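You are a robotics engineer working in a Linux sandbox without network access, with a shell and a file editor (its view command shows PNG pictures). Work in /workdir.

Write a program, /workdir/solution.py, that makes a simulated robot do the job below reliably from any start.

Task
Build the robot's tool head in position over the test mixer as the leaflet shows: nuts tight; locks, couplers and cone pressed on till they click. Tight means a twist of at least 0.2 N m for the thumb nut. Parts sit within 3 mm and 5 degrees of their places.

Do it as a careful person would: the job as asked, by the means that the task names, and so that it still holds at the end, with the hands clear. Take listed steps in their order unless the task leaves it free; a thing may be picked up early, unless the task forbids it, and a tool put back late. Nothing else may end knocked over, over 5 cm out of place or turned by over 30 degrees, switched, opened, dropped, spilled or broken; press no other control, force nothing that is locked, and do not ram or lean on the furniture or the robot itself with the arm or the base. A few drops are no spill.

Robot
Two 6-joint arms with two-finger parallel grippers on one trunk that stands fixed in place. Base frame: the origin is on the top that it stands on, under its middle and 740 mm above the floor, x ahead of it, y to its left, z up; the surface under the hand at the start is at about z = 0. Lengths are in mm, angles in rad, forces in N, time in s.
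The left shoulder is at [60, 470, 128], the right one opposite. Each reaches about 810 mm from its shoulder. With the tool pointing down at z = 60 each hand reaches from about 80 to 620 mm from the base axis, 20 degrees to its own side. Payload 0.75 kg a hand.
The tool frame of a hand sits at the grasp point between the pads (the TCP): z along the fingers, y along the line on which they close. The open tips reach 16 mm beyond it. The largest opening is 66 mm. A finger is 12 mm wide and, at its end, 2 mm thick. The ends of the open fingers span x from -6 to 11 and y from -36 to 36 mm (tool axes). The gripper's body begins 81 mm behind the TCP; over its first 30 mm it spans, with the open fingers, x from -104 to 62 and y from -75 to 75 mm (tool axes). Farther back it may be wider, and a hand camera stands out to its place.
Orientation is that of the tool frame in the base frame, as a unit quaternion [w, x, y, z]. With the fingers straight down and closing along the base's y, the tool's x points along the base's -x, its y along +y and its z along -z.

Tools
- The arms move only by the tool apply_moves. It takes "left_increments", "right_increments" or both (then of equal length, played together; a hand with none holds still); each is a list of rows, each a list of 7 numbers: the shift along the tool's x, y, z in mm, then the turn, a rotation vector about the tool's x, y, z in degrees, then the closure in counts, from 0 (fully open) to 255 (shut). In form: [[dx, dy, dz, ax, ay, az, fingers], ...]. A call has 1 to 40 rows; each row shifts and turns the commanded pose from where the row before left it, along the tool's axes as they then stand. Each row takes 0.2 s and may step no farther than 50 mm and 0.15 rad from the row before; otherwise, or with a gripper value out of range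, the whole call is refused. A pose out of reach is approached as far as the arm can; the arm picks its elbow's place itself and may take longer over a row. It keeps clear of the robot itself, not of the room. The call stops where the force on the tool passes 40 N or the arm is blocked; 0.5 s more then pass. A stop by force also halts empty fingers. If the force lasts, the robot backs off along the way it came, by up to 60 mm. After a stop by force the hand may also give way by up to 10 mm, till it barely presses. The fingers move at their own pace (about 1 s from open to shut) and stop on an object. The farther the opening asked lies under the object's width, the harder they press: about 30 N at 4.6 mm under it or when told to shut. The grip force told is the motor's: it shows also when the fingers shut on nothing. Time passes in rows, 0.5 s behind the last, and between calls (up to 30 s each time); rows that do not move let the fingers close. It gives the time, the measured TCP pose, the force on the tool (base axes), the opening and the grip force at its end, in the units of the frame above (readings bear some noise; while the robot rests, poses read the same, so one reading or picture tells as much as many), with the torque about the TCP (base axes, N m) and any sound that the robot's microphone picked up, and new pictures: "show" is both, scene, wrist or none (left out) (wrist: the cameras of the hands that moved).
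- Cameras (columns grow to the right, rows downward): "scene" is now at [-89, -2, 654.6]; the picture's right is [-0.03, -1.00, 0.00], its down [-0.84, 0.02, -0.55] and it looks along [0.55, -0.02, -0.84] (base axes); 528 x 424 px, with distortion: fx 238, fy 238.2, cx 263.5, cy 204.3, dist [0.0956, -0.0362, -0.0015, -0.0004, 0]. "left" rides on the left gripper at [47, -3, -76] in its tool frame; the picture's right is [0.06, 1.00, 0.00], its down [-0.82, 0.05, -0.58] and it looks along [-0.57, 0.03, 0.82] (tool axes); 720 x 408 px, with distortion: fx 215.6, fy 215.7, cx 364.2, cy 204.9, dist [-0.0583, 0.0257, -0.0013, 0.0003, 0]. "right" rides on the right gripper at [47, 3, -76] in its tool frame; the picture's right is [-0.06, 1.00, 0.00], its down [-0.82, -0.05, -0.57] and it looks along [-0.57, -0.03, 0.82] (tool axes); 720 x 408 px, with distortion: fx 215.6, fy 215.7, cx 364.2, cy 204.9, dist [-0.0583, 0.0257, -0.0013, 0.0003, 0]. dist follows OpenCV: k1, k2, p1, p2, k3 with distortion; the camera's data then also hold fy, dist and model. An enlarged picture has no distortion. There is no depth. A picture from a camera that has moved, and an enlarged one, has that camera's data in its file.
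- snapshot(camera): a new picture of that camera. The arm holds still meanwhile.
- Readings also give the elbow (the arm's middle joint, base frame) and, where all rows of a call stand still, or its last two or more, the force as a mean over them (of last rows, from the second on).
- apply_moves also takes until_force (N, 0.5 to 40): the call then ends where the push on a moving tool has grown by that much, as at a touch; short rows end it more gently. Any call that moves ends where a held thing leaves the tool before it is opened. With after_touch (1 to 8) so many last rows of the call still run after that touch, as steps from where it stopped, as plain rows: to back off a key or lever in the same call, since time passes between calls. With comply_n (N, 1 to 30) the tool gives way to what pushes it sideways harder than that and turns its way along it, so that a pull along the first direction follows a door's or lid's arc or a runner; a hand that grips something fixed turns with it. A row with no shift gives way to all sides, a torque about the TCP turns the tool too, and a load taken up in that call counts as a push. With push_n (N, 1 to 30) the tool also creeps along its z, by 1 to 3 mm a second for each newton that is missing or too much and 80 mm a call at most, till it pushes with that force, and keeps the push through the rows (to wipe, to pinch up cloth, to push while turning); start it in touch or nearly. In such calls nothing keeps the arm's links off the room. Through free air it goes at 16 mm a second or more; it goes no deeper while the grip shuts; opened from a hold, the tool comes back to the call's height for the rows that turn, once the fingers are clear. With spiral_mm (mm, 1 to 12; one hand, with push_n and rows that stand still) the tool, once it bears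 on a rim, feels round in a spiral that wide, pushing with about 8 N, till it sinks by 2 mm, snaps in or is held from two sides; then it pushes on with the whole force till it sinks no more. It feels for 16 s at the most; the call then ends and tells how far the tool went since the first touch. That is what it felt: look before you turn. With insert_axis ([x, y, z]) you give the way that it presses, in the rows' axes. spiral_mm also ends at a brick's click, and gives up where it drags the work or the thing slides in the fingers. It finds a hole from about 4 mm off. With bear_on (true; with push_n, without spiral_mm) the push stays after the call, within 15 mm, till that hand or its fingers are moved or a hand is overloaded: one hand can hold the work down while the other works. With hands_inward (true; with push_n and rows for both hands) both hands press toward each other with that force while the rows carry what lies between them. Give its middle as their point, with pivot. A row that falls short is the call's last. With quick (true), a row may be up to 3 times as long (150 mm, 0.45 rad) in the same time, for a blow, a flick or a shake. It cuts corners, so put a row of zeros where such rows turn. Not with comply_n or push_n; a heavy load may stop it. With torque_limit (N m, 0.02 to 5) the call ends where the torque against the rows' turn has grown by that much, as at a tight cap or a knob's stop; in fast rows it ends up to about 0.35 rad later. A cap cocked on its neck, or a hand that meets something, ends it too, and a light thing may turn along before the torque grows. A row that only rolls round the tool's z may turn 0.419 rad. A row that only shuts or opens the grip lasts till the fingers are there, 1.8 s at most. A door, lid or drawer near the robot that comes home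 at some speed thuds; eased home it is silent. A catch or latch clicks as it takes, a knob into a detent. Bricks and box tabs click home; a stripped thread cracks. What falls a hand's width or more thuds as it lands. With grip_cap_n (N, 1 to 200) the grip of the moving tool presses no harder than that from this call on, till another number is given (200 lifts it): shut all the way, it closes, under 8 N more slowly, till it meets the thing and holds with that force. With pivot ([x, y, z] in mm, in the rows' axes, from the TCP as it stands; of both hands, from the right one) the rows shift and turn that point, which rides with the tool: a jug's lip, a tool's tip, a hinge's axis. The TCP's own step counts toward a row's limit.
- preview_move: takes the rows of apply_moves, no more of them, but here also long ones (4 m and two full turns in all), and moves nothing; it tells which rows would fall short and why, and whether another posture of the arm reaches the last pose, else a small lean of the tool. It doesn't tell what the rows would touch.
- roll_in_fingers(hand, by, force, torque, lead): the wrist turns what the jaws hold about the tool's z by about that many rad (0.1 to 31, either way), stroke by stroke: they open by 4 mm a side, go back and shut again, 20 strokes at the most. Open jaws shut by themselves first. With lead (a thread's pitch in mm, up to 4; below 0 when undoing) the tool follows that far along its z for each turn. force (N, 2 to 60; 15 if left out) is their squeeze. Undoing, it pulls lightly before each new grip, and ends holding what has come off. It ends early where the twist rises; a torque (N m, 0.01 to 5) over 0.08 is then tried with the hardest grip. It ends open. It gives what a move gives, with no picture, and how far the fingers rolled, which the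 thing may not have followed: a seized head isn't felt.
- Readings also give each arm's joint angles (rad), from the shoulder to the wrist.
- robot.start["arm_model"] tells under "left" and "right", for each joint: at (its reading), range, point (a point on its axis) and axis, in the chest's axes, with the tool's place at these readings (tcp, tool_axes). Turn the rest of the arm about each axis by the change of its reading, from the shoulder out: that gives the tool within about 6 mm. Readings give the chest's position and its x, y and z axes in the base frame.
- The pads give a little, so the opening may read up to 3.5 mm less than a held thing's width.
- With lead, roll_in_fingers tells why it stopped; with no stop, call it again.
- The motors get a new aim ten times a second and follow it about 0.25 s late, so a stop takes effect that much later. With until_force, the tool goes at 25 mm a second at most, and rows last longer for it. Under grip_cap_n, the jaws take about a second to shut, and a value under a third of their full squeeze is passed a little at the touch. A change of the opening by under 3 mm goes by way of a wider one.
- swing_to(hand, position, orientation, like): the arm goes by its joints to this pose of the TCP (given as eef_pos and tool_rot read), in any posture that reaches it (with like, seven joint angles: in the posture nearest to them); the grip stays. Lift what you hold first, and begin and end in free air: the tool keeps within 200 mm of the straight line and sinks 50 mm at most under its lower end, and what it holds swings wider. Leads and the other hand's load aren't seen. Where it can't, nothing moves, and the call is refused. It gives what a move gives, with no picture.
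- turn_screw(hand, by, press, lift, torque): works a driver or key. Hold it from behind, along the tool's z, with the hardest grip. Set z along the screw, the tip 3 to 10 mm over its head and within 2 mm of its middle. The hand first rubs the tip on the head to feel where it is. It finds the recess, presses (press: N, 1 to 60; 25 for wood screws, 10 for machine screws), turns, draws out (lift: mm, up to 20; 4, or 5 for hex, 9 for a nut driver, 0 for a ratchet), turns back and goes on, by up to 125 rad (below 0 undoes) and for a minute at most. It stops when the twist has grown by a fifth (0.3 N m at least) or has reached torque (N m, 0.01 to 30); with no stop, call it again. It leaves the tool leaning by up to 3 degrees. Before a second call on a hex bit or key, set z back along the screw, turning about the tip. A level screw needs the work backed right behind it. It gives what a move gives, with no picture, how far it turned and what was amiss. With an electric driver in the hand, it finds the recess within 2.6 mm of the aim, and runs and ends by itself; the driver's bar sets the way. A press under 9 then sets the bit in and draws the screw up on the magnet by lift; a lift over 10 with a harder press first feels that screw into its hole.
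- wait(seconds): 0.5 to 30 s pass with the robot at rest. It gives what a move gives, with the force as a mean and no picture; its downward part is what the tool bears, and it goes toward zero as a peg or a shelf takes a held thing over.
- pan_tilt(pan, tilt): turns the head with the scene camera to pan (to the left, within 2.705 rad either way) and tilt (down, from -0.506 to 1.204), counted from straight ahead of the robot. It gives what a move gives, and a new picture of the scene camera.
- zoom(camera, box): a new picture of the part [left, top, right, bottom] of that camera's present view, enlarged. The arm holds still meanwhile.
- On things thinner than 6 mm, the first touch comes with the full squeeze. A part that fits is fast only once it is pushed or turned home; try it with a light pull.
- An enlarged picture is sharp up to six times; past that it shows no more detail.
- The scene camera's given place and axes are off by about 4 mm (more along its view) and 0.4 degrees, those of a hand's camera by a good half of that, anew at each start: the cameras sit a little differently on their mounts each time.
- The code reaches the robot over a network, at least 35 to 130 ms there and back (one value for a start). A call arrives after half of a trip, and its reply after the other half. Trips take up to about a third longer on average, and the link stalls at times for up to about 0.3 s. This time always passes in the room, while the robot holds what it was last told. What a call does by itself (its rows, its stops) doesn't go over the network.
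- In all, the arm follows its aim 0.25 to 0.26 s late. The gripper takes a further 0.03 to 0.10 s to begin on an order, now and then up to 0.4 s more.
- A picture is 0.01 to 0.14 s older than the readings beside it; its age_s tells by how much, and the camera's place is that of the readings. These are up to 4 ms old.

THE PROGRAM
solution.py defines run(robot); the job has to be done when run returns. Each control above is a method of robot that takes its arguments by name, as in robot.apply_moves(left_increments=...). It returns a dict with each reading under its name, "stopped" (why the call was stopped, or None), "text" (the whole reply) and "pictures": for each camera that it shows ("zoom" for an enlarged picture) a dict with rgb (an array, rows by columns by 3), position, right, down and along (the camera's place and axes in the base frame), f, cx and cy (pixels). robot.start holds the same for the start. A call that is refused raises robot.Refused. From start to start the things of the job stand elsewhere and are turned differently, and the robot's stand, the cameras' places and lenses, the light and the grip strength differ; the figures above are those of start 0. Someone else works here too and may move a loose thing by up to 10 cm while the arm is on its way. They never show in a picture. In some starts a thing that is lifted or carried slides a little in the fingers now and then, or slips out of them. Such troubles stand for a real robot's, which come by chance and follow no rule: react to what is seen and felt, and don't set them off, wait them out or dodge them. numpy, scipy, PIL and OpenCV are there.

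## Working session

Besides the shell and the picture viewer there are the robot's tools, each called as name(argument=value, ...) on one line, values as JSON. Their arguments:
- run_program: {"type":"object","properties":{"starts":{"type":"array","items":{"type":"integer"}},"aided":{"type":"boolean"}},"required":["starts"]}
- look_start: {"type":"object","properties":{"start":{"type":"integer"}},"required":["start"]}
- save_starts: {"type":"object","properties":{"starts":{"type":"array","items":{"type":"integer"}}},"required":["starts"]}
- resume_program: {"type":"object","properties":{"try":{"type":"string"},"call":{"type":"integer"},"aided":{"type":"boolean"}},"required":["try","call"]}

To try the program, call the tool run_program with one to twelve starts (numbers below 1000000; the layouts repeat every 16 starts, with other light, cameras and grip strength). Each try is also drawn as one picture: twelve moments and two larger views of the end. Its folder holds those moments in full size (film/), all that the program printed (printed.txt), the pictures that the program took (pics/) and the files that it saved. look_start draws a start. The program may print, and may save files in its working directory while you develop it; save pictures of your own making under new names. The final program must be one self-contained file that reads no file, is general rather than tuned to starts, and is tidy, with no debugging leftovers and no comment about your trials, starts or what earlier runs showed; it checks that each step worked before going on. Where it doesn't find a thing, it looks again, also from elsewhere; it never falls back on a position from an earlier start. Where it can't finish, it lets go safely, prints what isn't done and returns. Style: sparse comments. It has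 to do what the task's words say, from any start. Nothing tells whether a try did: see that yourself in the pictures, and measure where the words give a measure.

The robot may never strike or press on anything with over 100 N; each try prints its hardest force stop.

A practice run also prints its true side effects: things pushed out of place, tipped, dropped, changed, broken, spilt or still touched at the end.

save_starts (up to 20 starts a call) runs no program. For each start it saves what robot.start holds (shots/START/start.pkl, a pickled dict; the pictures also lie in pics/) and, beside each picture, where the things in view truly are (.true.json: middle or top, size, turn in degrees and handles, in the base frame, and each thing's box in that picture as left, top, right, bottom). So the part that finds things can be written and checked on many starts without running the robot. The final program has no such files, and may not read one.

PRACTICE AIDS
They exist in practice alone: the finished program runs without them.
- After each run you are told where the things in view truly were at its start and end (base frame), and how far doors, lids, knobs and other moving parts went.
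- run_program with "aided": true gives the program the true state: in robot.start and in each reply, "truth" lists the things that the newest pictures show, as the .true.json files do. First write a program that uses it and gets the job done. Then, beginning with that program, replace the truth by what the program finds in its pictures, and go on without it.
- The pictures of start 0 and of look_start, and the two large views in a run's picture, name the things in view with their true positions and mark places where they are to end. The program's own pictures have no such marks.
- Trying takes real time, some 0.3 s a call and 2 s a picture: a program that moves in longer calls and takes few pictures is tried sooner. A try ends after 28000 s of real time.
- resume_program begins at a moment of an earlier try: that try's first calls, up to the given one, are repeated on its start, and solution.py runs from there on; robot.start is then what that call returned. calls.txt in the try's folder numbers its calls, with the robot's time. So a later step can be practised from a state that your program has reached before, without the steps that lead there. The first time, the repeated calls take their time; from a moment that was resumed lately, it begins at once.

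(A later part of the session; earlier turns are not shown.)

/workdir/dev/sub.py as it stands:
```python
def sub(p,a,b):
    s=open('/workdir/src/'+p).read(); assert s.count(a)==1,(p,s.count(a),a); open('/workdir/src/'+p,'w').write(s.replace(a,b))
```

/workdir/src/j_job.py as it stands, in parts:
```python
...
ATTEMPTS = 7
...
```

```bash
cd /workdir && sed -n 1040,1560p solution.py
```

```text
        guesses = [np.eye(6)[5] * sd[5] * k for k in ((0, -1.3, 1.3) if sd[5] * size > 3 else (0,))]
        fit = Fit(pic, placed, others, frame, prior, search=3 + 3 * sd[:3].max(),
                  reach=np.clip(1.5 * sd[3:].max() * size, 1.5, 8), guesses=guesses)
        if fit.score < trusted:
            guesses = [fit.x + (0, 0, 0, a, b, 0) for a, b in ((0, 0), (0.05, 0), (-0.05, 0), (0, 0.05), (0, -0.05))]
            free = Fit(pic, placed, others, frame, spread(25, 5), search=10, reach=4, guesses=guesses)
            if free.score > max(0.6, fit.score + 0.05) and free.count > 150:
                for doubt in 0.001 * 3.0 ** np.arange(7):
                    if free.x @ inv(prior + free.cov) @ free.x > 12:
                        cov = self.cov + doubt * np.diag(self.ERROR ** 2)
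                        prior = A @ cov @ A.T + own
                fit = Fit(pic, placed, others, frame, prior, reach=0.5, guesses=[free.x])
        if fit.score < least or fit.x @ inv(prior) @ fit.x > 80:
            return False
        gain, own_gain = cov @ A.T @ inv(prior), own @ inv(prior)
        error, shift = self.error, np.zeros(6)
        for _ in range(3):
            rest = twist_of(twist(fit.x) @ inv(seeming(error) @ twist(shift)))
            error, shift = error + gain @ rest, shift + own_gain @ rest
        self.error, self.cov = error, cov - gain @ (prior - fit.cov) @ gain.T
        self.tool = self.truly(error)
        pic.cam = self.tool @ self.mount
        if loose:
            loose.T = frame @ twist(shift) @ inv(frame) @ loose.T
            loose.cov = own - 0.8 * own_gain @ (prior - fit.cov) @ own_gain.T
        return True


# ---------------------------------------------------------------- planning

MARGINS = 2, 5, 9, 20
TRAVEL, HEADROOM, SLIDE = 3, 15, 14
LEANS = 0, 10, 20, 30, 40, -15, -30
STEEP_LEANS = 0, 20, 45, 50, 55, -20, -35, -40
PAD, TIP = np.array([3.0, 0, 12]), np.array([4.0, 0, 16])
ALIKE = np.array([30, 30, 30, 0.2, 0.2, 0.5])
ROBOT_PARTS = [rod(0, 0, 100, 0, 30), rod(0, 0, 64, 0, 700),
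               *(part for s in SIDES for part in (rod(60, s * 470, 200, 0, 85), rod(60, s * 470, 144, 0, 180)))]


# The tool's pose in a part's axes, the part's width there, and how far it stands over the fingertips.
Grip = namedtuple('Grip', 'T width over')
Hold = namedtuple('Hold', 'cost arm grip at')
Carry = namedtuple('Carry', 'cost arm grip start end')
NO_WAY = Carry(np.inf, None, None, None, None)


class Room:
    """Height maps of all that stands on the table, widened by each of the margins."""

    def __init__(self, strangers, solids):
        self.maps = []
        solids = sorted([*solids, *hulls(ROBOT_PARTS)], key=lambda P: P[:, 2].max())
        for margin, unknown in zip(MARGINS, strangers):
            heights = np.zeros(unknown.shape, np.float32)
            for P in solids:
                hull = cv2.convexHull((P[:, :2] - ROOM_LOW)[:, ::-1].round().astype(np.int32))
                cv2.fillConvexPoly(heights, hull, P[:, 2].max())
                cv2.polylines(heights, [hull], True, P[:, 2].max(), 2 * margin)
            self.maps.append(np.maximum(heights, unknown))

    def under(self, level, P):
        return height_at(self.maps[level], P)

    def lift(self, P, level=TRAVEL):
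        """How far the points have to be raised to pass safely over everything."""
        return max(0.0, (self.under(level, P) + HEADROOM - P[:, 2]).max())

    def blocks(self, P):
        return (self.under(0, P) > P[:, 2] + 3).sum() > 5

    def roominess(self, P):
        """How many of the margins the points keep; the lowest of them may come close to what is below."""
        rise = 0.25 * (P[:, 2] - P[:, 2].min())
        for level, margin in enumerate(MARGINS):
            if (self.under(level, P) + np.minimum(margin, rise) - 0.5 > P[:, 2]).any():
                return level
        return len(MARGINS)


def turns(kind):
    return [pose(R=about_z(a)) for a in np.arange(0, 360, 360 / kind.ways if kind.ways else 15)]


def tips_at(W, z):
    return raised(W, z - carry(W, FINGER_PIECES[0])[:, 2].min())


def grips(kind):
    """Ways to hold an upright part."""
    pad = PAD * [0.2, 1, 1] if kind.fastens == 'thread' else PAD
    own = cKDTree(skin(kind.shape, 4))
    for lean in LEANS:
        for yaw in ((0,), (90, -90), (90,))[kind.ways]:
            G = tips_at(pose(R=upright(yaw, lean)) @ pose(-pad), kind.tips)
            if own.query(carry(G, HAND_POINTS))[0].min() > 6:
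                yield Grip(G, kind.width, kind.face[2] - kind.tips)


def peg_grips():
    """Ways to hold the bar by its peg."""
    return [Grip(tips_at(pose(R=upright(yaw, lean)) @ pose(-PAD), 9.5), 11.5, BAR.height - 9.5)
            for lean in LEANS for yaw in range(0, 180, 20)]


def side_grips(kind, T):
    """Ways to hold a fallen part so that it can be turned about the line on which the fingers close."""
    centre, heights = carry(T, (0, 0, (kind.tips + kind.face[2]) / 2)), carry(T, kind.corners)[:, 2]
    for axis, width in enumerate(kind.face[:2]) if kind.ways else [(1, kind.width)]:
        yaw = np.degrees(np.arctan2(T[1, axis], T[0, axis]))
        for side, lean in product(SIDES, STEEP_LEANS) if abs(T[2, axis]) < 0.2 and width < WIDEST else ():
            W = pose(centre, upright(yaw + 90 * side, lean)) @ pose(-PAD)
            tips = max(heights.min() + 1.5, carry(W, FINGER_PIECES[0])[:, 2].min())
            yield Grip(inv(T) @ tips_at(W, tips), width, heights.max() - tips)


def pokes(kind):
    """Poses of the tool that put the shut fingertips on a round part's top."""
    tips = [pose((-0.15 * kind.face[0] * np.sign(lean), 0, kind.height), upright(0, lean)) for lean in LEANS]
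    return [Grip(T @ pose(-TIP - (0, 0, 0.5)), 0, 0) for T in tips]


def opening_for(grip):
    return min(WIDEST, grip.width + 11) if grip.width else 0


def from_base(arm, P):
    """How far the points are from where the robot stops short of its own base."""
    low = P[P[:, 2] < 90]
    return (norm(low[:, :2] - arm.shoulder[:2], axis=1) - 116 + 0.5 * np.maximum(25 - low[:, 2], 0)).min(initial=99)


def above(arm, T, height):
    """The pose from which the hand comes down to T; it slants in where the arm's base is near."""
    out = T[:3, 3] - arm.shoulder
    slope = 0.5 * np.clip((175 - norm(out[:2])) / 25, 0, 1) * (T[2, 3] < 60)
    return pose(np.r_[slope * min(height, 60) * out[:2] / norm(out[:2]), height]) @ T


def posture_cost(arm, T):
    slack = arm.slack(T)
    q = arm.joints(T)
    return 10 * max(0, 0.3 - slack) + 3 * max(0, 1 - q[2]) + 0.25 * abs(q[5]) if slack > 0.03 else np.inf


def beside(arm, room, T, opening, load):
    """The nearest pose beside T from which the hand can rise over everything, or None."""
    P = arm.points(T, opening, load)
    for far in (20, 45):
        for a in np.radians(np.arange(0, 360, 45)):
            shift = far * np.array([np.cos(a), np.sin(a), 0])
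            S = pose(shift) @ T
            if (arm.overreach(raised(S, room.lift(P + shift))) < 10 and arm.slack(S) > 0
                    and all(room.lift(P + share * shift, 0) < HEADROOM - 5 for share in (0.25, 0.5, 0.75, 1))):
                return S
    return None


def room_cost(arm, room, T, opening, load, rise):
    """How awkward a pose is to come down to and to leave, or infinity."""
    P = arm.points(T, opening)
    roomy, base = room.roominess(P), from_base(arm, P)
    if not roomy or base < -3:
        return np.inf
    lift = room.lift(arm.points(T, opening, load)) if base > 25 else 80
    if arm.overreach(raised(T, lift)) > 15 and beside(arm, room, raised(T, rise), opening, load) is not None:
        lift, roomy = rise, 1
    top = above(arm, T, max(rise + 20, lift))
    low, high = arm.overreach(above(arm, T, rise)), arm.overreach(top)
    if low > 3 or high > 15 or arm.slack(arm.within_reach(top)) < 0:
        return np.inf
    if base <= 25 and not room.roominess(arm.points(above(arm, T, 30), opening)):
        return np.inf
    return (0, 4, 1.5, 0.5, 0)[roomy] + 2 * low + high / 3 + max(0, 20 - base) / 3


def pose_cost(arm, T, leaning, banned):
    alike = sum(norm(twist_of(inv(B) @ T) / ALIKE) < 1 for B in banned)
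    return posture_cost(arm, T) + leaning * ((180 - tilt_of(T)) / 15) ** 2 + 4 * alike


def hold(arm, room, kind, T, grip, rise, leaning=0.2, banned=()):
    """The best way to hold a part with this grip where it stands at T; at is the part's pose for it."""
    G, opening, load = grip.T, opening_for(grip), carry(inv(grip.T), skin(kind.shape))
    options = [P for P in (T @ turn for turn in turns(kind)) if abs((P @ G)[2, 1]) < 0.2 and (P @ G)[2, 2] < -0.5]
    costs = [pose_cost(arm, P @ G, leaning, banned) for P in options]
    best = Hold(np.inf, arm, grip, None)
    for i in np.argsort(costs):
        if costs[i] < best.cost:
            cost = costs[i] + room_cost(arm, room, options[i] @ G, opening, load, rise)
            if cost < best.cost:
                best = Hold(cost, arm, grip, options[i])
    return best


def cheapest(ways):
    return min(ways, key=lambda way: way.cost, default=NO_WAY)


def best_carry(starts, ends):
    return cheapest(Carry(a.cost + b.cost, a.arm, a.grip, a.at, b.at) for a, b in zip(starts, ends))


def route(arm, room, goal):
    """Poses that lead the hand and its load over everything to the goal, with room for the load to slide."""
    load = carry(arm.held, skin(arm.load.kind.shape)) if arm.load else None
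    ends = arm.tool, goal

    def clear_of_tall(T):
        hemmed = arm.overreach(raised(T, room.lift(arm.points(T, arm.opening, load)))) > 15
        S = beside(arm, room, T, arm.opening, load) if hemmed else None
        return T if S is None else S

    start, goal = map(clear_of_tall, ends)
    qa, qb = arm.joints(start), arm.joints(goal)
    n = int(max(norm(goal[:3, 3] - start[:3, 3]) / 20, np.abs(qb - qa).max() / 0.085)) + 2
    shares = np.linspace(0, 1, n)

    def lift_for(T):
        lift = room.lift(arm.points(T, arm.opening, None if load is None else load + (0, 0, SLIDE)))
        if arm.overreach(raised(T, lift)):
            lift = room.lift(arm.points(T, arm.opening, load))
            lift += room.lift(arm.points(arm.within_reach(raised(T, lift)), arm.opening, load))
        return lift

    best = None
    for bow, ahead in (0, 0), (-50, 0), (50, 0), (50, 1), (-110, 0), (110, 0), (110, 1), (-110, 1), (-180, 0):
        poses = []
        for s in shares:
            p = start[:3, 3] + s * (goal[:3, 3] - start[:3, 3])
            out = np.eye(3)[0] if ahead else (p - arm.shoulder) * [1, 1, 0]
            poses.append(pose(p + bow * np.sin(np.pi * s) * out / norm(out), arm.links(qa + s * (qb - qa))[5][:3, :3]))
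        z = np.array([T[2, 3] for T in poses])
        need = z + [lift_for(T) for T in poses]
        need = np.array([need[max(0, i - 1):i + 2].max() if 0 < i < n - 1 else need[i] for i in range(n)])
        need = np.minimum(np.maximum.accumulate(need), np.maximum.accumulate(need[::-1])[::-1])
        poses = [raised(T, dz) for T, dz in zip(poses, need - z)]
        near = min(norm(T[:2, 3] - arm.shoulder[:2]) for T in poses[1:])
        cost = need.max() + 0.2 * abs(bow) + 3 * max(0, 170 - near) + 3 * max(map(arm.overreach, poses))
        if min(arm.slack(arm.within_reach(T)) for T in poses) > -0.06 and (best is None or cost < best[0]):
            best = cost, poses
        if best and best[0] < max(need[0], need[-1]) + 20 + 0.2 * abs(bow):
            break
    if best is None:
        raise Trouble(f'the {arm.side} arm finds no free way')
    poses = [ends[0], *([] if start is ends[0] else [start]), *best[1], goal, *([] if goal is ends[1] else [ends[1]])]
    legs = np.diff([T[:3, 3] for T in poses], axis=0)
    legs /= norm(legs, axis=1, keepdims=True) + 1e-6
    sharp = np.r_[norm(np.diff(legs, axis=0), axis=1) > 0.8, False]
    return [T for T, corner in zip(poses[1:], sharp) for _ in range(1 + corner)]


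# ---------------------------------------------------------------- the table

WANTED = (FINGER, FINGER, SENSOR, SENSOR, COUPLER, COUPLER, PLATE, BODY, BAR, VIAL, CONE, LOCK, LOCK, NUT, NUT,
          SLEEVE, SLEEVE)
TABLE_LOW, TABLE_HIGH = np.array([0, -720]), np.array([700, 720])


def on_table(p, far=620):
    return 20 < p[0] < far and abs(p[1]) < 660 and norm([p[0] - 60, abs(p[1]) - 470]) > 108 and norm(p[:2]) > 60


class Table:
    """What stands where. The dock, as it is first seen, anchors all other places."""

    def __init__(self, robot):
        self.robot, self.head = robot, Camera(robot, 'scene')
        self.dock = self.tray = self.overview = self.strangers = self.backdrop = None
        self.loose, self.built, self.seen, self.fallen = [], [], [], set()
        self.gazes = cycle([(0.0, 1.0), (0.08, 1.05), (-0.08, 0.95)])

    @property
    def surveyed(self):
        return self.strangers is not None

    @property
    def assembly(self):
        return [self.dock, *self.built]

    @property
    def things(self):
        return [t for t in (self.dock, self.tray, *self.built, *self.loose) if t]

    def missing(self):
        kinds = list(WANTED)
        for thing in self.loose + self.built:
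            kinds.remove(thing.kind)
        return kinds

    def room(self, *without):
        return Room(self.strangers, [P for t in self.things if t not in without for P in t.solids])

    def around(self, p):
        return [t for t in self.things if norm(t.T[:2, 3] - p[:2]) < 150 + t.kind.radius]

    def others(self, *without):
        return [t.placed for t in self.around(without[0].T[:3, 3]) if t not in without]

    def add_missing(self, pictures, low, high):
        """Looks in the pictures for upright parts whose places are not known, and gives the view from above."""
        top = TopView(pictures, np.maximum(low, TABLE_LOW), np.minimum(high, TABLE_HIGH))
        tray = self.tray.T[:2, 3]
        over_tray = TopView(pictures, tray - 180, tray + 180)
        for kind in [kind for kind in self.missing() if kind not in self.fallen]:
            T = None
            if kind.sunk:
                T = over_tray.find(kind, self.things, lambda p: norm(p[:2] - tray) < 110, TRAY_TOP - kind.sunk)
            if T is None:
                T = top.find(kind, self.things, on_table)
            if T is not None:
                self.loose.append(Thing(kind, T))
        return top

    def survey(self):
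        """Finds the things with the head's camera; the arms have to be out of its view."""
        pan, tilt = next(self.gazes)
        self.robot.pan_tilt(pan=pan, tilt=tilt)
        whole = self.head.take()
        tiles = [carry(inv(whole.cam), cube((270, y, 0), np.array([190, 120, 0]))) for y in (-380, 380, 0)]
        pictures = [whole, *(self.head.take(tile) for tile in tiles)]
        if not self.tray:
            top = TopView(pictures, TABLE_LOW, TABLE_HIGH)
            self.dock = self.dock or self.fixture(top, DOCK)
            self.tray = self.fixture(top, TRAY)
        before, self.loose = self.loose, [t for t in self.loose if t.T[2, 3] > TRAY_TOP]
        self.add_missing(pictures, TABLE_LOW, TABLE_HIGH)
        for old in [t for t in before if t not in self.loose]:
            same = [t for t in self.loose if t.kind is old.kind and norm(t.T[:3, 3] - old.T[:3, 3]) < 7]
            if same:
                self.loose.remove(same[0])
            if same or old.kind in self.missing():
                self.loose.append(old)
        self.overview, self.seen = TopView(pictures, ROOM_LOW, ROOM_HIGH), []
        self.map_strangers()
        if self.backdrop is None:
            _, labels, stats, _ = cv2.connectedComponentsWithStats(np.uint8(self.strangers[1] > 0))
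            self.backdrop = self.strangers[1] * (stats[labels, 4] > 20000)

    def map_strangers(self):
        self.seen += [Thing(t.kind, t.T) for t in self.things]
        unknown = self.overview.strangers(self.seen)
        self.strangers = [cv2.dilate(unknown, np.ones((2 * margin + 1,) * 2)) for margin in MARGINS]

    def fixture(self, top, kind):
        T = top.find(kind, self.things, on_table)
        if T is None:
            raise Trouble(f'the {kind.name} is not to be seen')
        return Thing(kind, T)

    @staticmethod
    def spots(room, kind, arms, rest=np.eye(4)):
        """Free places to set a part down, those first that the arms reach best."""
        foot = skin(kind.shape)
        ways = kind.ways if abs(rest[2, 2]) >= 0.9 else 1
        yaws = range(0, 360 // ways, 45) if ways else (0,)
        grid = product(range(110, 440, 25), range(-400, 401, 25), yaws)
        places = [pose((x, y, 0), about_z(yaw)) @ rest for x, y, yaw in grid]
        free = [T for T in places if not room.under(TRAVEL, carry(T, foot)).any()]
        return sorted(free, key=lambda T: max(abs(norm(T[:2, 3] - arm.shoulder[:2]) - 330) for arm in arms)
                      + max(0, 165 - norm(T[:2, 3])))

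    def spot_for(self, arm):
        """A free place for the part in this hand."""
        kind, room = arm.load.kind, self.room()
        for rest in kind.rests:
            for spot in self.spots(room, kind, [arm], rest):
                put = hold(arm, room, kind, spot, arm.grip._replace(T=inv(arm.held)), 40, 0)
                if put.cost < 5:
                    return put.at
        raise Trouble(f'there is no room for the {kind.name}')

    def plan(self, arms, thing, seat, banned):
        """The cheapest way to carry an upright thing to its seat, or else to a free spot from where it gets there."""
        kind, room = thing.kind, self.room(thing)

        def holds(T, choices, rise=40, leaning=0.2):
            return [hold(arm, room, kind, T, grip, rise, leaning, banned) for arm, grip in choices]

        choices = firsts = list(product(arms, grips(kind)))
        picks = holds(thing.T, choices, max(40, thing.caught + 6))
        puts = holds(seat, choices, kind.entry + 4, 200 if kind.fastens == 'thread' else 0.8)
        best = best_carry(picks, puts)
        if kind is BAR and cheapest(picks).cost > 8:
            more = sorted(holds(thing.T, product(arms, peg_grips())), key=lambda h: h.cost)[:8]
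            picks, firsts = picks + more, choices + [(h.arm, h.grip) for h in more]
        first, second = cheapest(picks), cheapest(puts)
        least = first.cost + second.cost + 3
        if best.cost > least + 1:
            for spot in self.spots(room, kind, [first.arm, second.arm])[:40]:
                stops = holds(spot, firsts)
                leg = best_carry(picks, stops)
                best = cheapest([best, leg._replace(cost=leg.cost + best_carry(stops, puts).cost + 3)])
                if best.cost < least + 1:
                    break
        return best

    def plan_turn(self, arms, thing, banned):
        """The cheapest way to stand a fallen thing up, or else to lay it where that can be done."""
        kind, room = thing.kind, self.room(thing)

        def picks_at(T):
            choices = product(arms, side_grips(kind, T))
            picks = [hold(arm, room, kind, T, grip, 40, 0.05, banned) for arm, grip in choices]
            return [h for h in picks if h.cost < np.inf]

        def carry_to(spot, picks):
            return best_carry(picks, [hold(h.arm, room, kind, spot, h.grip, 40, 0.05, banned) for h in picks])

        picks = picks_at(thing.T)
        if not picks:
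            return NO_WAY
        arm = cheapest(picks).arm
        stands = [T for one in arms for T in self.spots(room, kind, [one])[:24:4]]
        best = cheapest(carry_to(T, picks) for T in stands)
        lies = [T for rest in kind.rests if abs(rest[2, 2]) < 0.2 for T in self.spots(room, kind, [arm], rest)[:200:3]]
        for spot in lies:
            if best.cost < 9:
                break
            leg = carry_to(spot, picks)
            if leg.cost + 4 < best.cost and (seconds := picks_at(leg.end)):
                rest_of_way = cheapest(carry_to(T, seconds) for T in stands[::3])
                best = cheapest([best, leg._replace(cost=leg.cost + rest_of_way.cost + 3)])
        return best

    def plan_push(self, arms, thing, banned):
        """The cheapest way to push a fallen thing into the open; start and end are poses of the tool."""
        room, P, best = self.room(thing), carry(thing.T, skin(thing.kind.shape, 4)), NO_WAY
        floor = np.clip(P[:, 2].min(), 0, max(levels(thing.middle, self.others(thing))))
        for yaw in yaw_of(self.dock.T) + np.arange(0, 360, 45):
            frame = pose((*thing.middle[:2], floor), about_z(yaw))
            track = np.outer(np.arange(0, 200, 10), frame[:3, 0])
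            rubs = np.array([(room.under(0, P + shift) > P[:, 2] + 1).mean() for shift in track])
            level = 0 if floor else TRAVEL
            far = next((k for k in range(2, len(track)) if not room.under(level, P + track[k]).any()), 0)
            if not far or rubs[:far].max() > rubs[0] + 0.08:
                continue
            Q = carry(inv(frame), P)
            for arm, side, lean, aside in product(arms, SIDES, range(-30, 41, 5), (0, -5, 5)):
                back = Q[abs(Q[:, 1] - aside) < 12, 0].min() - 10
                start = tips_at(frame @ pose((back, aside, 0), upright(90 * side, lean)) @ pose(-TIP), floor + 3)
                end = pose(track[far] - (back + 5) * frame[:3, 0]) @ start
                cost = pose_cost(arm, start, 0.1, banned) + posture_cost(arm, end) + abs(aside) / 3 + far / 4
                for share in 0, 1, 0.2, 0.4, 0.6, 0.8:
                    if cost < best.cost:
                        cost += room_cost(arm, room, between(start, end, share), 0, None, 40) / (1 if share == 0 else 5)
                best = cheapest([best, Carry(cost, arm, None, start, end)])
        return best


# ---------------------------------------------------------------- looking and handling

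class Hands:
    def __init__(self, robot):
        self.robot, self.table, self.strayed = robot, Table(robot), set()
        self.arms = [Arm(robot, 'right'), Arm(robot, 'left')]

    def heard(self, sound):
        return sum(arm.sounds.count(sound) for arm in self.arms)

    def park(self, arm):
        if norm(arm.tool[:3, 3] - arm.rest[:3, 3]) > 40:
            self.travel(arm, arm.rest)

    def travel(self, arm, goal):
        if goal is not arm.rest:
            self.park(self.arms[arm is self.arms[0]])
        arm.regain()
        arm.move(*route(arm, self.table.room(), goal), step=30)

    def viewpoint(self, arm, point, swing=0):
        """A pose from which the hand's camera overlooks the point."""
        toward = point[:2] - arm.shoulder[:2]
        yaw = np.degrees(np.arctan2(toward[1], toward[0])) + swing
        room = self.table.room()
        for back in (30, 70, 110, 150, 190, 230):
            T = pose((*point[:2], max(190, point[2] + 90)), about_z(yaw)) @ pose((-back, 0, 0), DOWN)
            T = raised(T, room.lift(arm.points(T, WIDEST)))
            if arm.slack(T) > 0.15 and norm(T[:2, 3] - arm.shoulder[:2]) > 190:
                return T
        return None

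    def overlook(self, point):
        """Takes the nearer hand to where it sees the point."""
        arm = self.arms[int(point[1] > 0)]
        goal = self.viewpoint(arm, point)
        if goal is None:
            return None
        self.travel(arm, goal)
        arm.open_to(WIDEST)
        return arm

    def calibrate(self, arm):
        """Learns how the arm truly stands, from views of the large things."""
        table = self.table
        if not any(arm.find_fingers(opening) for opening in (40, 55, 25)):
            raise Trouble(f"the {arm.side} hand's camera does not make out the fingers")
        arm.open_to(WIDEST)
        large = [t for t in table.things if t.kind.radius > 60 and t is not table.dock and t.kind is not BAR]
        near = min(large, key=lambda t: norm(t.T[:3, 3] - arm.shoulder))
        seen = 0
        for mark, swing in (near, 0), (table.dock, 0), (table.dock, 45), (table.dock, -45), (near, -60), (near, 60):
            goal = self.viewpoint(arm, mark.middle, swing)
            if goal is not None:
                self.travel(arm, goal)
                pic = arm.picture(cube(mark.middle, np.array([1, 1, 0]) * (mark.kind.radius + (0 if seen else 60))))
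                seen += arm.observe(pic, [mark], table.others(mark), None if mark is table.dock else mark,
                                    trusted=mark.kind.radius > 100)
        if seen < 3:
            raise Trouble(f"the {arm.side} hand's camera does not make out the things")
        arm.calibrated = True

    def examine(self, kind, point):
        """Looks at a place from several sides, and notes a part of the kind that is there, however it lies."""
        table, arm, pictures = self.table, self.arms[int(point[1] > 0)], []
        for swing in (-50, 0, 50, 95, 130, -95, -130):
            if len(pictures) < 3 and (goal := self.viewpoint(arm, point, swing)) is not None:
                self.travel(arm, goal)
                arm.open_to(WIDEST)
                pictures.append(arm.picture(cube(point, kind.size + 30)))
        table.loose = [t for t in table.loose if t.kind is not kind or norm(t.middle - point) > 1]
```

```bash
cd /workdir && sed -n 1560,2090p solution.py
```

```text
        table.loose = [t for t in table.loose if t.kind is not kind or norm(t.middle - point) > 1]
        T = Inspection(kind, point, pictures, table.around(point)).lie() if pictures else None
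        if T is not None and all(norm(t.middle - Thing(kind, T).middle) > 10 for t in table.things if t.kind is kind):
            table.loose.append(Thing(kind, T))
            table.map_strangers()

    def search(self):
        """Looks with the hands' cameras for parts that the head's camera does not find, or that may have fallen."""
        table, examined = self.table, []

        def follow_up(top, any_paint=False):
            for kind in table.fallen.intersection(table.missing()):
                for p in top.blots(kind, table.things, table.backdrop, lambda p: on_table(p, 660), any_paint):
                    if kind in table.missing() and all(k is not kind or norm(p - q) > 25 for k, q in examined):
                        examined.append((kind, p))
                        self.examine(kind, p)

        follow_up(table.overview)
        behind_dock = carry(table.dock.T, [(90, -100, 0), (90, 100, 0)])
        for point in *behind_dock, *(np.array([x, y, 0.0]) for y in (-250, -500, 250, 500, 0) for x in (420, 200)):
            if table.missing() and (arm := self.overlook(point)):
                follow_up(table.add_missing([arm.picture()], point[:2] - 220, point[:2] + 220))
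                table.map_strangers()
        table.fallen.update(table.missing())
        follow_up(table.overview, any_paint=True)

    def sight(self, arm, thing, margin):
        pic = arm.picture(cube(thing.middle, np.ptp(np.vstack(thing.solids), axis=0) / 2 + [margin, margin, 0]))
        if not arm.observe(pic, [thing], self.table.others(thing), thing):
            self.table.loose.remove(thing)
            self.table.fallen.update(self.strayed & {thing.kind})
            self.strayed.add(thing.kind)
            raise Trouble(f'the {thing.kind.name} is not where it was')

    def sight_load(self, arm, pic):
        """Corrects where the part sits in the fingers."""
        load, frame = [(arm.load.kind.shape, arm.part)], arm.tool @ pose(PAD)
        others = [t.placed for t in self.table.assembly]
        snug = Fit(pic, load, others, frame, spread((0.6, 0.4, 0.4), (0.4, 0.7, 0.5)), search=2)
        slid = Fit(pic, load, others, frame, spread((3, 0.4, 4), (0.4, 8, 0.5)), search=10, reach=3)
        fit = slid if slid.score > snug.score + max(0.2, 18 / (slid.count + 1)) and slid.count > 40 else snug
        if fit.score > 0.4:
            arm.held = inv(arm.tool) @ fit.move @ arm.part

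    def close_look(self, arm):
        kind = arm.load.kind
        pic = arm.picture(np.vstack([carry(arm.part, kind.corners), cube(carry(arm.part, (0, 0, -15)), 35)]))
        self.sight_load(arm, pic)
        return pic

    def sight_assembly(self, arm, pic, extra):
        things = self.table.assembly
        return arm.observe(pic, things, [*self.table.others(*things), *extra], least=0.35, trusted=0.6)

    def pick(self, thing, way):
        arm, kind, over = way.arm, thing.kind, way.grip.over
        place = inv(thing.T) @ way.start @ way.grip.T
        self.travel(arm, above(arm, thing.T @ place, over + 50))
        arm.grip = way.grip
        arm.open_to(opening_for(way.grip))
        self.sight(arm, thing, 40)
        arm.move(above(arm, thing.T @ place, over + 7), step=15)
        self.sight(arm, thing, 12)
        arm.settle(above(arm, thing.T @ place, over + 7), PAD, 1.5)
        arm.move(thing.T @ place, step=6)
        arm.settle(thing.T @ place, PAD, 1.2, tries=2)
        arm.open_to(0)
        self.table.loose.remove(thing)
        if not -5 < arm.opening - way.grip.width < 2:
            self.let_go(arm)
            raise Trouble(f'the fingers did not close well on the {kind.name}')
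        off = twist_of(pose(-PAD) @ inv(arm.tool) @ thing.T @ place @ pose(PAD)) * [1, 0, 1, 0, 1, 0]
        arm.load, arm.held = thing, pose(PAD) @ twist(off) @ pose(-PAD) @ inv(way.grip.T)
        arm.move(above(arm, arm.tool, thing.caught + 6), step=5)
        arm.move(above(arm, arm.tool, 45), step=12)

    @staticmethod
    def let_go(arm):
        arm.relax()
        arm.load = None
        arm.open_to(opening_for(arm.grip))
        arm.go(above(arm, arm.tool, arm.grip.over + 12), step=8)

    def set_down(self, arm, spot):
        self.travel(arm, raised(spot, 16) @ inv(arm.held))
        self.close_look(arm)
        arm.settle(raised(spot, 8) @ inv(arm.held), PAD, 3, tries=1)
        arm.go(raised(spot, -2) @ inv(arm.held), step=4, touching=True)
        self.table.loose.append(Thing(arm.load.kind, pose((*(arm.part - spot)[:2, 3], 0)) @ spot))
        self.let_go(arm)

    def reach_for(self, thing, choices):
        """The arm that best gets at a part with one of these grips, and its pose there."""
        room = self.table.room(thing)
        best = cheapest(hold(arm, room, thing.kind, thing.T, grip, 10, 1) for arm, grip in product(self.arms, choices))
        if best.cost == np.inf:
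            raise Trouble(f'no hand gets at the {thing.kind.name}')
        return best.arm, best.at @ best.grip.T

    def push(self, thing, arm, start, shift, opening):
        """Pushes a thing along with the fingertips, from a pose beside it."""
        place = inv(thing.T) @ start
        self.travel(arm, raised(start, 50))
        arm.open_to(30)
        self.sight(arm, thing, 40)
        arm.open_to(opening)
        arm.settle(thing.T @ place, TIP, 2, tries=2)
        arm.go(pose(shift) @ thing.T @ place, step=4, touching=True, until_force=25)
        arm.go(raised(arm.tool, 60), step=10)
        self.table.loose.remove(thing)
        self.table.fallen.add(thing.kind)

    def tip_over(self, thing):
        """Pushes a long part that lies on its side over onto its foot."""
        kind, T = thing.kind, thing.T
        toward = -T[:2, 2] if abs(T[2, 2]) < 0.9 else T[:2, 0]
        frame = pose(T[:3, 3], about_z(np.degrees(np.arctan2(toward[1], toward[0]))))
        P = carry(inv(frame) @ T, kind.corners)
        level = P[:, 2].max() - 9
        start = P[P[:, 2] > level, 0].min() - 18, 0, level
        arm, goal = self.reach_for(thing, [Grip(inv(T) @ frame @ pose(start, upright(yaw, lean)) @ pose(-TIP), 9, 0)
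                                           for yaw in (0, 180) for lean in (0, 15, -15)])
        self.push(thing, arm, goal, (24 + 0.6 * kind.face[0]) * frame[:3, 0], 20)


# ---------------------------------------------------------------- mounting

SEATED = 3.2
STROKE, TIGHT, PROOF = 1.4, 0.21, 0.1


def pair(x, y, z):
    return [(x, s * y, z) for s in SIDES]


def height(arm, seat):
    return arm.part[2, 3] - seat[2, 3]


class Fitter(Hands):
    tried_seat = None

    def mount(self, arm, seat):
        """Puts the held part on its seat."""
        kind, clicks = arm.load.kind, self.heard('snap')
        for _ in range(5):
            self.line_up(arm, seat)
            if self.insert(arm, seat):
                break
            self.withdraw(arm, seat)
        else:
            raise Trouble(f'the {kind.name} does not go in')
        if kind.fastens == 'click':
            self.press(arm, seat @ inv(arm.held), clicks)
        self.let_go(arm)
        thing, self.tried_seat = self.inspect(arm, kind, seat), None
        if thing not in self.table.built:
            raise Trouble(f'the {kind.name} did not stay on its seat')
        thing.fast |= self.heard('snap') > clicks and kind.fastens == 'click'

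    def line_up(self, arm, seat):
        """Brings the held part to just over its mate."""
        kind = arm.load.kind
        hover = raised(seat, kind.entry + 20) @ inv(arm.held)
        asides = [(45, 90), (45, -90)] if kind.face[0] > 45 else [(0, 0)]
        views = [pose(hover[:3, :2] @ aside * [1, 1, 0]) @ hover for aside in asides]
        seen = False
        for view in sorted(views, key=lambda T: norm(T[:3, 3] - arm.tool[:3, 3])):
            if arm.overreach(view) < 15:
                self.travel(arm, view)
                pic = arm.picture(None if kind.ways else cube(seat[:3, 3], 70))
                self.sight_load(arm, pic)
                seen |= self.sight_assembly(arm, pic, [(kind.shape, arm.part)])
        if not seen:
            raise Trouble('the dock is not to be seen')
        seated = seat @ inv(arm.held)
        if arm.slack(seated) < 0 or self.table.room().blocks(arm.points(seated, kind.width)):
            raise Trouble(f'the {kind.name} has slid too far in the fingers')
        if len(asides) > 1:
            self.travel(arm, raised(seat, kind.entry + 20) @ inv(arm.held))
        self.tried_seat = kind, seat
        arm.move(raised(seat, kind.entry + 6) @ inv(arm.held), step=8)
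        pic = self.close_look(arm)
        if len(asides) == 1:
            self.sight_assembly(arm, pic, [(kind.shape, arm.part)])
        feet = pair(0, 0.4 * kind.face[1] if kind.radius > 40 else 0, 0)
        arm.settle(raised(seat, kind.entry + 4) @ inv(arm.held), carry(arm.held, feet), 0.6)

    def insert(self, arm, seat):
        """Lowers the held part to where it rests, and tells whether it got there."""
        kind = arm.load.kind
        rest, clicks = THREAD if kind.fastens == 'thread' else 0, self.heard('snap')
        near = rest + (4 if kind.fastens == 'click' else 3)
        for force in (10, 14, 17):
            self.lower(arm, seat, rest - 3)
            if height(arm, seat) > near and self.heard('snap') == clicks:
                down = arm.read[:3, :3].T @ (0, 0, -1)
                arm.send([arm.command] * 2, push_n=force, spiral_mm=3, insert_axis=down.tolist())
                arm.restart()
                arm.regain()
            self.close_look(arm)
            if height(arm, seat) < near + 0.5 or self.heard('snap') > clicks:
                return True
            if height(arm, seat) > kind.entry - 2.5:
                break
        return False

    @staticmethod
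    def lower(arm, seat, end):
        """Lowers the held part in short stages, till it is at that height over its seat or is held up."""
        aim = before = height(arm, seat)
        while True:
            now = height(arm, seat)
            if now < aim + 5 and aim > end:
                aim = max(end, aim - 9)
            elif now < aim + 5 or now > before - 1.5:
                return
            before = now
            if not arm.go(raised(seat, aim) @ inv(arm.held), step=3, touching=True):
                return

    @staticmethod
    def withdraw(arm, seat):
        arm.go(raised(arm.tool, max(4, arm.load.kind.entry + 8 - height(arm, seat))), step=4, touching=True)

    def press(self, arm, goal, clicks):
        """Presses harder and harder on toward the goal, till something clicks."""
        for depth in range(4, 28, 3):
            done = self.heard('snap') > clicks or arm.force[2] > 26
            if done or not arm.go(raised(goal, -depth), step=2, touching=True):
                break

    def rise_of(self, arm, kind, seat, least=0.5):
        """Where a part stands on or over its seat, or None."""
        half = max(45, kind.radius + 10) + np.array([0, 0, kind.entry / 2])
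        pic = arm.picture(cube(carry(seat, (0, 0, kind.height / 2)), half))
        if not self.sight_assembly(arm, pic, [(kind.shape, seat)]):
            raise Trouble('the dock is not to be seen')
        others = [t.placed for t in self.table.assembly if norm(t.T[:3, 3] - seat[:3, 3]) > 1]
        best = None
        for rise in np.arange(0, kind.entry + 6, 5):
            T = raised(seat, rise)
            fit = Fit(pic, [(kind.shape, T)], others, T, spread((0.8, 0.8, 3), (1.5, 1.5, 1)), search=4)
            if fit.score > (best[0].score + 0.08 if best else least):
                best = fit, T
        return best and best[0].move @ best[1]

    def inspect(self, arm, kind, seat, least=0.5):
        """Notes a part that is on its seat as built, and one that is caught above it as loose."""
        T = self.rise_of(arm, kind, seat, least)
        if T is None:
            self.table.fallen.add(kind)
            return None
        rise = T[2, 3] - seat[2, 3]
        if rise < SEATED + (THREAD if kind.fastens else 0):
            self.table.built.append(thing := Thing(kind, seat))
        else:
            self.note_caught(thing := Thing(kind, T), rise)
        return thing

    def note_caught(self, thing, rise=0.0):
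        """Notes a part on the assembly as one that has to be lifted off and put on anew."""
        thing.caught, thing.cov = max(0, thing.kind.entry - rise), spread(1, 1)
        self.table.loose.append(thing)

    def push_home(self, thing):
        """Presses on a part with the fingertips, and tells whether that made it fast.

        A click between two calls goes unheard, so a part counts too that is silent under a firm push and seen seated.
        """
        arm, goal = self.reach_for(thing, pokes(thing.kind))
        clicks = self.heard('snap')
        self.travel(arm, raised(goal, 30))
        self.sight_assembly(arm, arm.picture(cube(thing.middle, 70)), [])
        arm.open_to(0)
        arm.settle(raised(goal, 8), PAD, 1.0)
        self.press(arm, goal, clicks)
        firm = arm.force[2] > 20
        arm.go(raised(goal, 30), step=8)
        arm.open_to(40)
        if self.heard('snap') > clicks or thing.fast or not firm:
            return self.heard('snap') > clicks
        T = self.rise_of(arm, thing.kind, thing.T)
        return T is not None and T[2, 3] - thing.T[2, 3] < SEATED

    def screw(self, nut):
        """Runs a nut down and tightens it, in short strokes; tells whether it is tight on its seat."""
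        arm, _ = self.reach_for(nut, [Grip(pose((0, 0, 22), DOWN), NUT.width, 0)])
        out = nut.T[:2, 3] - arm.shoulder[:2]
        axes = upright(np.degrees(np.arctan2(out[1], out[0])), 0)
        over = pose(nut.T[:3, 3] + (0, 0, 40), axes)
        if norm(arm.tool[:3, 3] - over[:3, 3]) > 30:
            self.travel(arm, raised(over, 8))
        arm.open_to(opening_for(NUT))
        place = self.sight_nut(arm, nut, over)
        nut.borne = 0.0
        for _ in range(45):
            centre = pose((*place[:2], nut.T[2, 3] + 21.5 + nut.thread / 2), axes)
            if (tight := self.stroke(arm, nut, centre)) is not None:
                break
        rise = self.sight_nut(arm, nut, over)[2] - nut.T[2, 3]
        nut.thread = np.clip(nut.thread, rise - 2.5, max(0, rise - 1))
        return bool(tight) and -2.2 < rise < 2.5

    def sight_nut(self, arm, nut, over):
        arm.move(raised(arm.tool, max(0, over[2, 3] - arm.tool[2, 3])), over, step=8)
        T = self.rise_of(arm, NUT, nut.T)
        if T is None:
            self.table.built.remove(nut)
            raise Trouble('a nut is not on its stud')
        return T[:3, 3]

    @staticmethod
    def stroke(arm, nut, centre):
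        """One turn of the wrist with the nut in the fingers.

        Gives True once the nut bears the twist, False if it binds too early, and None while it goes on turning.
        """
        pivot = PAD * [1.3, 0, 0]
        arm.settle(centre @ pose(R=spin([0, 0, -STROKE / 2])) @ pose(-pivot), pivot + pair(0, 10, 0), 1.0, tries=3)
        arm.open_to(0)
        held, first, going = carry(arm.tool, pivot), arm.q[5], True
        while going and nut.borne < PROOF and (rest := first + STROKE - arm.q[5]) > 0.1:
            before, free = arm.q[5], 2 * np.pi * nut.thread - 1
            if free > 0.2:
                going = arm.roll(min(rest, free), pivot, torque_limit=0.2)
                arm.idle_twists.append(arm.twist)
            else:
                going = arm.roll(0.06 if nut.borne else 0.12, pivot)
                nut.borne += np.clip(arm.twist - np.median(arm.idle_twists) - TIGHT, 0, 0.8 * PROOF)
            nut.thread -= (arm.q[5] - before) / (2 * np.pi)
            going &= abs(arm.opening - NUT.width) < 3 and norm(carry(arm.tool, pivot) - held) < 4
        arm.open_to(opening_for(NUT))
        if not going or nut.borne >= PROOF:
            return bool(going)
        arm.roll(first - arm.q[5], pivot)
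        return None


# ---------------------------------------------------------------- the job

# The leaflet's steps: the part, what it goes on, and its seats on that.
STEPS = [
    (VIAL, DOCK, [(0, 0, CUP_FLOOR)]),
    (PLATE, DOCK, [(0, 0, POST_TOP)]),
    (FINGER, PLATE, pair(0, SLOTS, -36)),
    (LOCK, DOCK, pair(0, PINS, POST_TOP + 10)),
    (BODY, PLATE, [(0, 0, 10)]),
    (SENSOR, BODY, pair(*SENSOR_PORTS, 20.4)),
    (COUPLER, BODY, pair(*AIR_PORTS, 26.5)),
    (SLEEVE, PLATE, pair(0, STUDS, 44)),
    (BAR, PLATE, [(0, 0, 64)]),
    (NUT, PLATE, pair(0, STUDS, 72)),
    (CONE, BAR, [(0, 0, 8)]),
]
ATTEMPTS = 7


class Job(Fitter):
    def __init__(self, robot):
        super().__init__(robot)
        self.banned, self.pops = [], 0

    def prepare(self):
        if not self.table.surveyed:
            for arm in self.arms:
                arm.swing(arm.rest)
            self.table.survey()
        for arm in self.arms:
            if not arm.calibrated:
                self.calibrate(arm)
        self.search()

    def seats(self, parent, places):
        """The seats of a step that are still empty."""
        base = next(t for t in self.table.assembly if t.kind is parent)
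        seats = [pose(carry(base.T, p), self.table.dock.T[:3, :3]) for p in places]
        return [T for T in seats if all(norm(t.T[:3, 3] - T[:3, 3]) > 4 for t in self.table.built)]

    def make_room(self, thing):
        """Takes the nearest loose part away from a thing that no hand gets at."""
        table, own = self.table, cKDTree(carry(thing.T, skin(thing.kind.shape))[:, :2])
        gaps = {t: own.query(carry(t.T, skin(t.kind.shape))[:, :2])[0].min()
                for t in table.loose if t is not thing and not t.kind.sunk and not t.toppled}
        for other in sorted((t for t in gaps if gaps[t] < 60), key=gaps.get):
            spots = table.spots(table.room(), other.kind, self.arms)
            for spot in [T for T in spots if own.query(T[:2, 3])[0] > 90 + other.kind.radius][:1]:
                way = table.plan(self.arms, other, spot, self.banned)
                if way.cost < np.inf:
                    return self.shift(other, way)
        raise Trouble(f'no hand gets at the {thing.kind.name}')

    def shift(self, thing, way):
        """Carries a thing to its seat or to a spot; a way that fails is avoided from then on."""
        self.banned.append(way.start @ way.grip.T)
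        pops = self.heard('pop')
        self.pick(thing, way)
        self.pops += self.heard('pop') - pops
        self.banned[-1] = way.end @ way.grip.T
        if way.end[2, 3] > 0 and tilt_of(way.end) < 40:
            self.mount(way.arm, way.end)
        else:
            self.set_down(way.arm, way.end)
        self.banned.pop()

    def stand_up(self, thing):
        """Turns a fallen part toward upright, or pushes it to where that can be done, and looks how it then lies."""
        table = self.table
        if (way := table.plan_turn(self.arms, thing, self.banned)).cost < np.inf:
            self.shift(thing, way)
            return self.examine(thing.kind, table.loose[-1].middle)
        if thing.kind.face[1] > WIDEST:
            self.tip_over(thing)
        elif (way := table.plan_push(self.arms, thing, self.banned)).cost < np.inf:
            self.banned.append(way.start)
            self.push(thing, way.arm, way.start, (way.end - way.start)[:3, 3], 0)
        else:
            return self.make_room(thing)
        self.recover()

    def advance(self, kind, seats):
        """Takes one part of the kind to its seat, or nearer to it; one that is caught on the assembly goes first."""
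        things = [t for t in self.table.loose if t.kind is kind]
        if not things:
            raise Trouble(f'no {kind.name} is to be seen')
        standing, fallen = [t for t in things if not t.toppled], [t for t in things if t.toppled]
        standing = [t for t in standing if t.T[2, 3] > 2 * TRAY_TOP] or standing
        ways = [[self.table.plan(self.arms, t, seat, self.banned) for seat in seats] for t in standing]
        order = min(permutations(range(len(seats)), len(standing)),
                    key=lambda order: sum(min(row[k].cost, 99) for row, k in zip(ways, order)))
        options = [(t, row[k]) for t, row, k in zip(standing, ways, order)]
        thing, way = min(options, key=lambda option: option[1].cost, default=(None, NO_WAY))
        if way.cost < np.inf:
            self.shift(thing, way)
        elif fallen:
            self.stand_up(fallen[0])
        else:
            self.make_room(thing)

    def fasten(self):
        """Tightens or presses on what is not fast yet, and presses on again what may have come off."""
        for thing in [t for t in self.table.built if not t.fast]:
            work = self.screw if thing.kind.fastens == 'thread' else self.push_home
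            thing.fast = any(work(thing) for _ in range(3))
            if not thing.fast:
                if thing.kind.fastens == 'click':
                    self.table.built.remove(thing)
                    self.note_caught(thing)
                raise Trouble(f'the {thing.kind.name} is not fast')
        off = self.heard('pop') - self.pops
        for thing in self.table.built:
            if off > 0 and thing.kind.fastens == 'click':
                off -= self.push_home(thing)
        self.pops = self.heard('pop')

    def clear_hand(self, arm):
        """Puts down what the hand holds, and takes it to its resting place."""
        if arm.load:
            if self.tried_seat and norm(arm.part[:2, 3] - self.tried_seat[1][:2, 3]) < 12:
                self.withdraw(arm, self.tried_seat[1])
            self.set_down(arm, self.table.spot_for(arm))
        if norm(arm.tool[:3, 3] - arm.rest[:3, 3]) > 40:
            arm.go(above(arm, arm.tool, np.clip(130 - arm.tool[2, 3], 20, 80)), step=10)
            self.park(arm)

    def recover(self):
        if not self.table.surveyed:
            return
        for arm in self.arms:
            self.clear_hand(arm)
            self.table.fallen.add(arm.lost)
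        self.table.survey()
        if self.tried_seat and self.tried_seat[0] in self.table.missing():
            kind, seat = self.tried_seat
            if arm := self.overlook(carry(seat, (0, 0, kind.height))):
                self.inspect(arm, kind, seat, least=0.66)
        self.tried_seat = None
        if all(arm.calibrated for arm in self.arms):
            self.search()

    def do_step(self, kind, parent, places):
        self.fasten()
        for _ in range(10):
            if not (seats := self.seats(parent, places)):
                return
            self.advance(kind, seats)
            self.fasten()
        raise Trouble(f'the {kind.name} does not get to its seat')

    def persist(self, action, *args):
        """Tries an action again and again, each time with empty hands and after a new look."""
        for attempt in range(ATTEMPTS):
            try:
                if attempt:
                    self.recover()
                return action(*args)
            except (Trouble, self.robot.Refused) as trouble:
                if attempt == ATTEMPTS - 1:
                    raise

    def build(self):
        self.persist(self.prepare)
        for step in STEPS:
            self.persist(self.do_step, *step)

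    def leave(self):
        for arm in self.arms * 2:
            with suppress(Trouble, self.robot.Refused):
                self.clear_hand(arm)

    def undone(self):
        done = [t.kind for t in self.table.built if t.fast]
        return [f'{len(places) - done.count(kind)} {kind.name}' for kind, _, places in STEPS
                if done.count(kind) < len(places)]


def run(robot):
    job = Job(robot)
    try:
        job.build()
    except (Trouble, robot.Refused) as trouble:
        print(f'Stopped because {trouble}. Not mounted or not fast:', ', '.join(job.undone()) or 'nothing')
    job.leave()
```

```bash
cd /workdir && grep -n -B3 -A6 "as trouble" src/j_job.py | head -50; cat dev/build.py | head -60
```

```text
162-                if attempt:
163-                    self.recover()
164-                return action(*args)
165:            except (Trouble, self.robot.Refused) as trouble:
166-                DEV.say('TROUBLE', trouble)  #dev
167-                if attempt == ATTEMPTS - 1:
168-                    raise
169-
170-    def build(self):
171-        first = DEV.load(self, DEV.resume, globals()) if DEV.resume else None  #dev
--
193-    job = Job(robot)
194-    try:
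195-        job.build()
196:    except (Trouble, robot.Refused) as trouble:
197-        print(f'Stopped because {trouble}. Not mounted or not fast:', ', '.join(job.undone()) or 'nothing')
198-    job.leave()
"""python3 dev/build.py [final]: joins src/*.py into solution.py"""
import glob,sys,re
final='final' in sys.argv
out=[]
for f in sorted(glob.glob('/workdir/src/[a-z]_*.py')):
    for l in open(f).read().rstrip('\n').split('\n'):
        if re.match(r'from [a-z]_\w+ import \*',l): continue
        if l.endswith('#dev') and final: continue
        if l.startswith('from devtools'): out.append("import sys; sys.path.insert(0,'/workdir/dev')")
        out.append(l)
s=re.sub(r'\n{4,}','\n\n\n','\n'.join(out))+'\n'
for a in sys.argv[1:]:
    if '=' in a: s+=a+'\n'
    elif a.endswith('.py'): s+='\n'+open(a).read()
open('/workdir/solution.py','w').write(s); compile(s,'solution.py','exec'); print(len(s.split('\n')),'lines')
```

```bash
cd /workdir && PYTHONPATH=dev python3 - <<'E'
from sub import sub
sub('j_job.py', """                if attempt == ATTEMPTS - 1:
                    raise
""", """                if attempt == ATTEMPTS - 1:
                    raise
                print(f'Trying again because {trouble}.')
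""")
E
cp -r src src_043; python3 dev/build.py final; python3 dev/unused.py; grep -n "DEV\|devtools\|open(" solution.py; md5sum solution.py
```

```text
2084 lines
def run
longest [120, 120, 120, 120, 119, 119, 119, 118, 118, 118, 118, 118] 0
[]
b16db27eb50bf8dd4646f664289adfb1  solution.py
```

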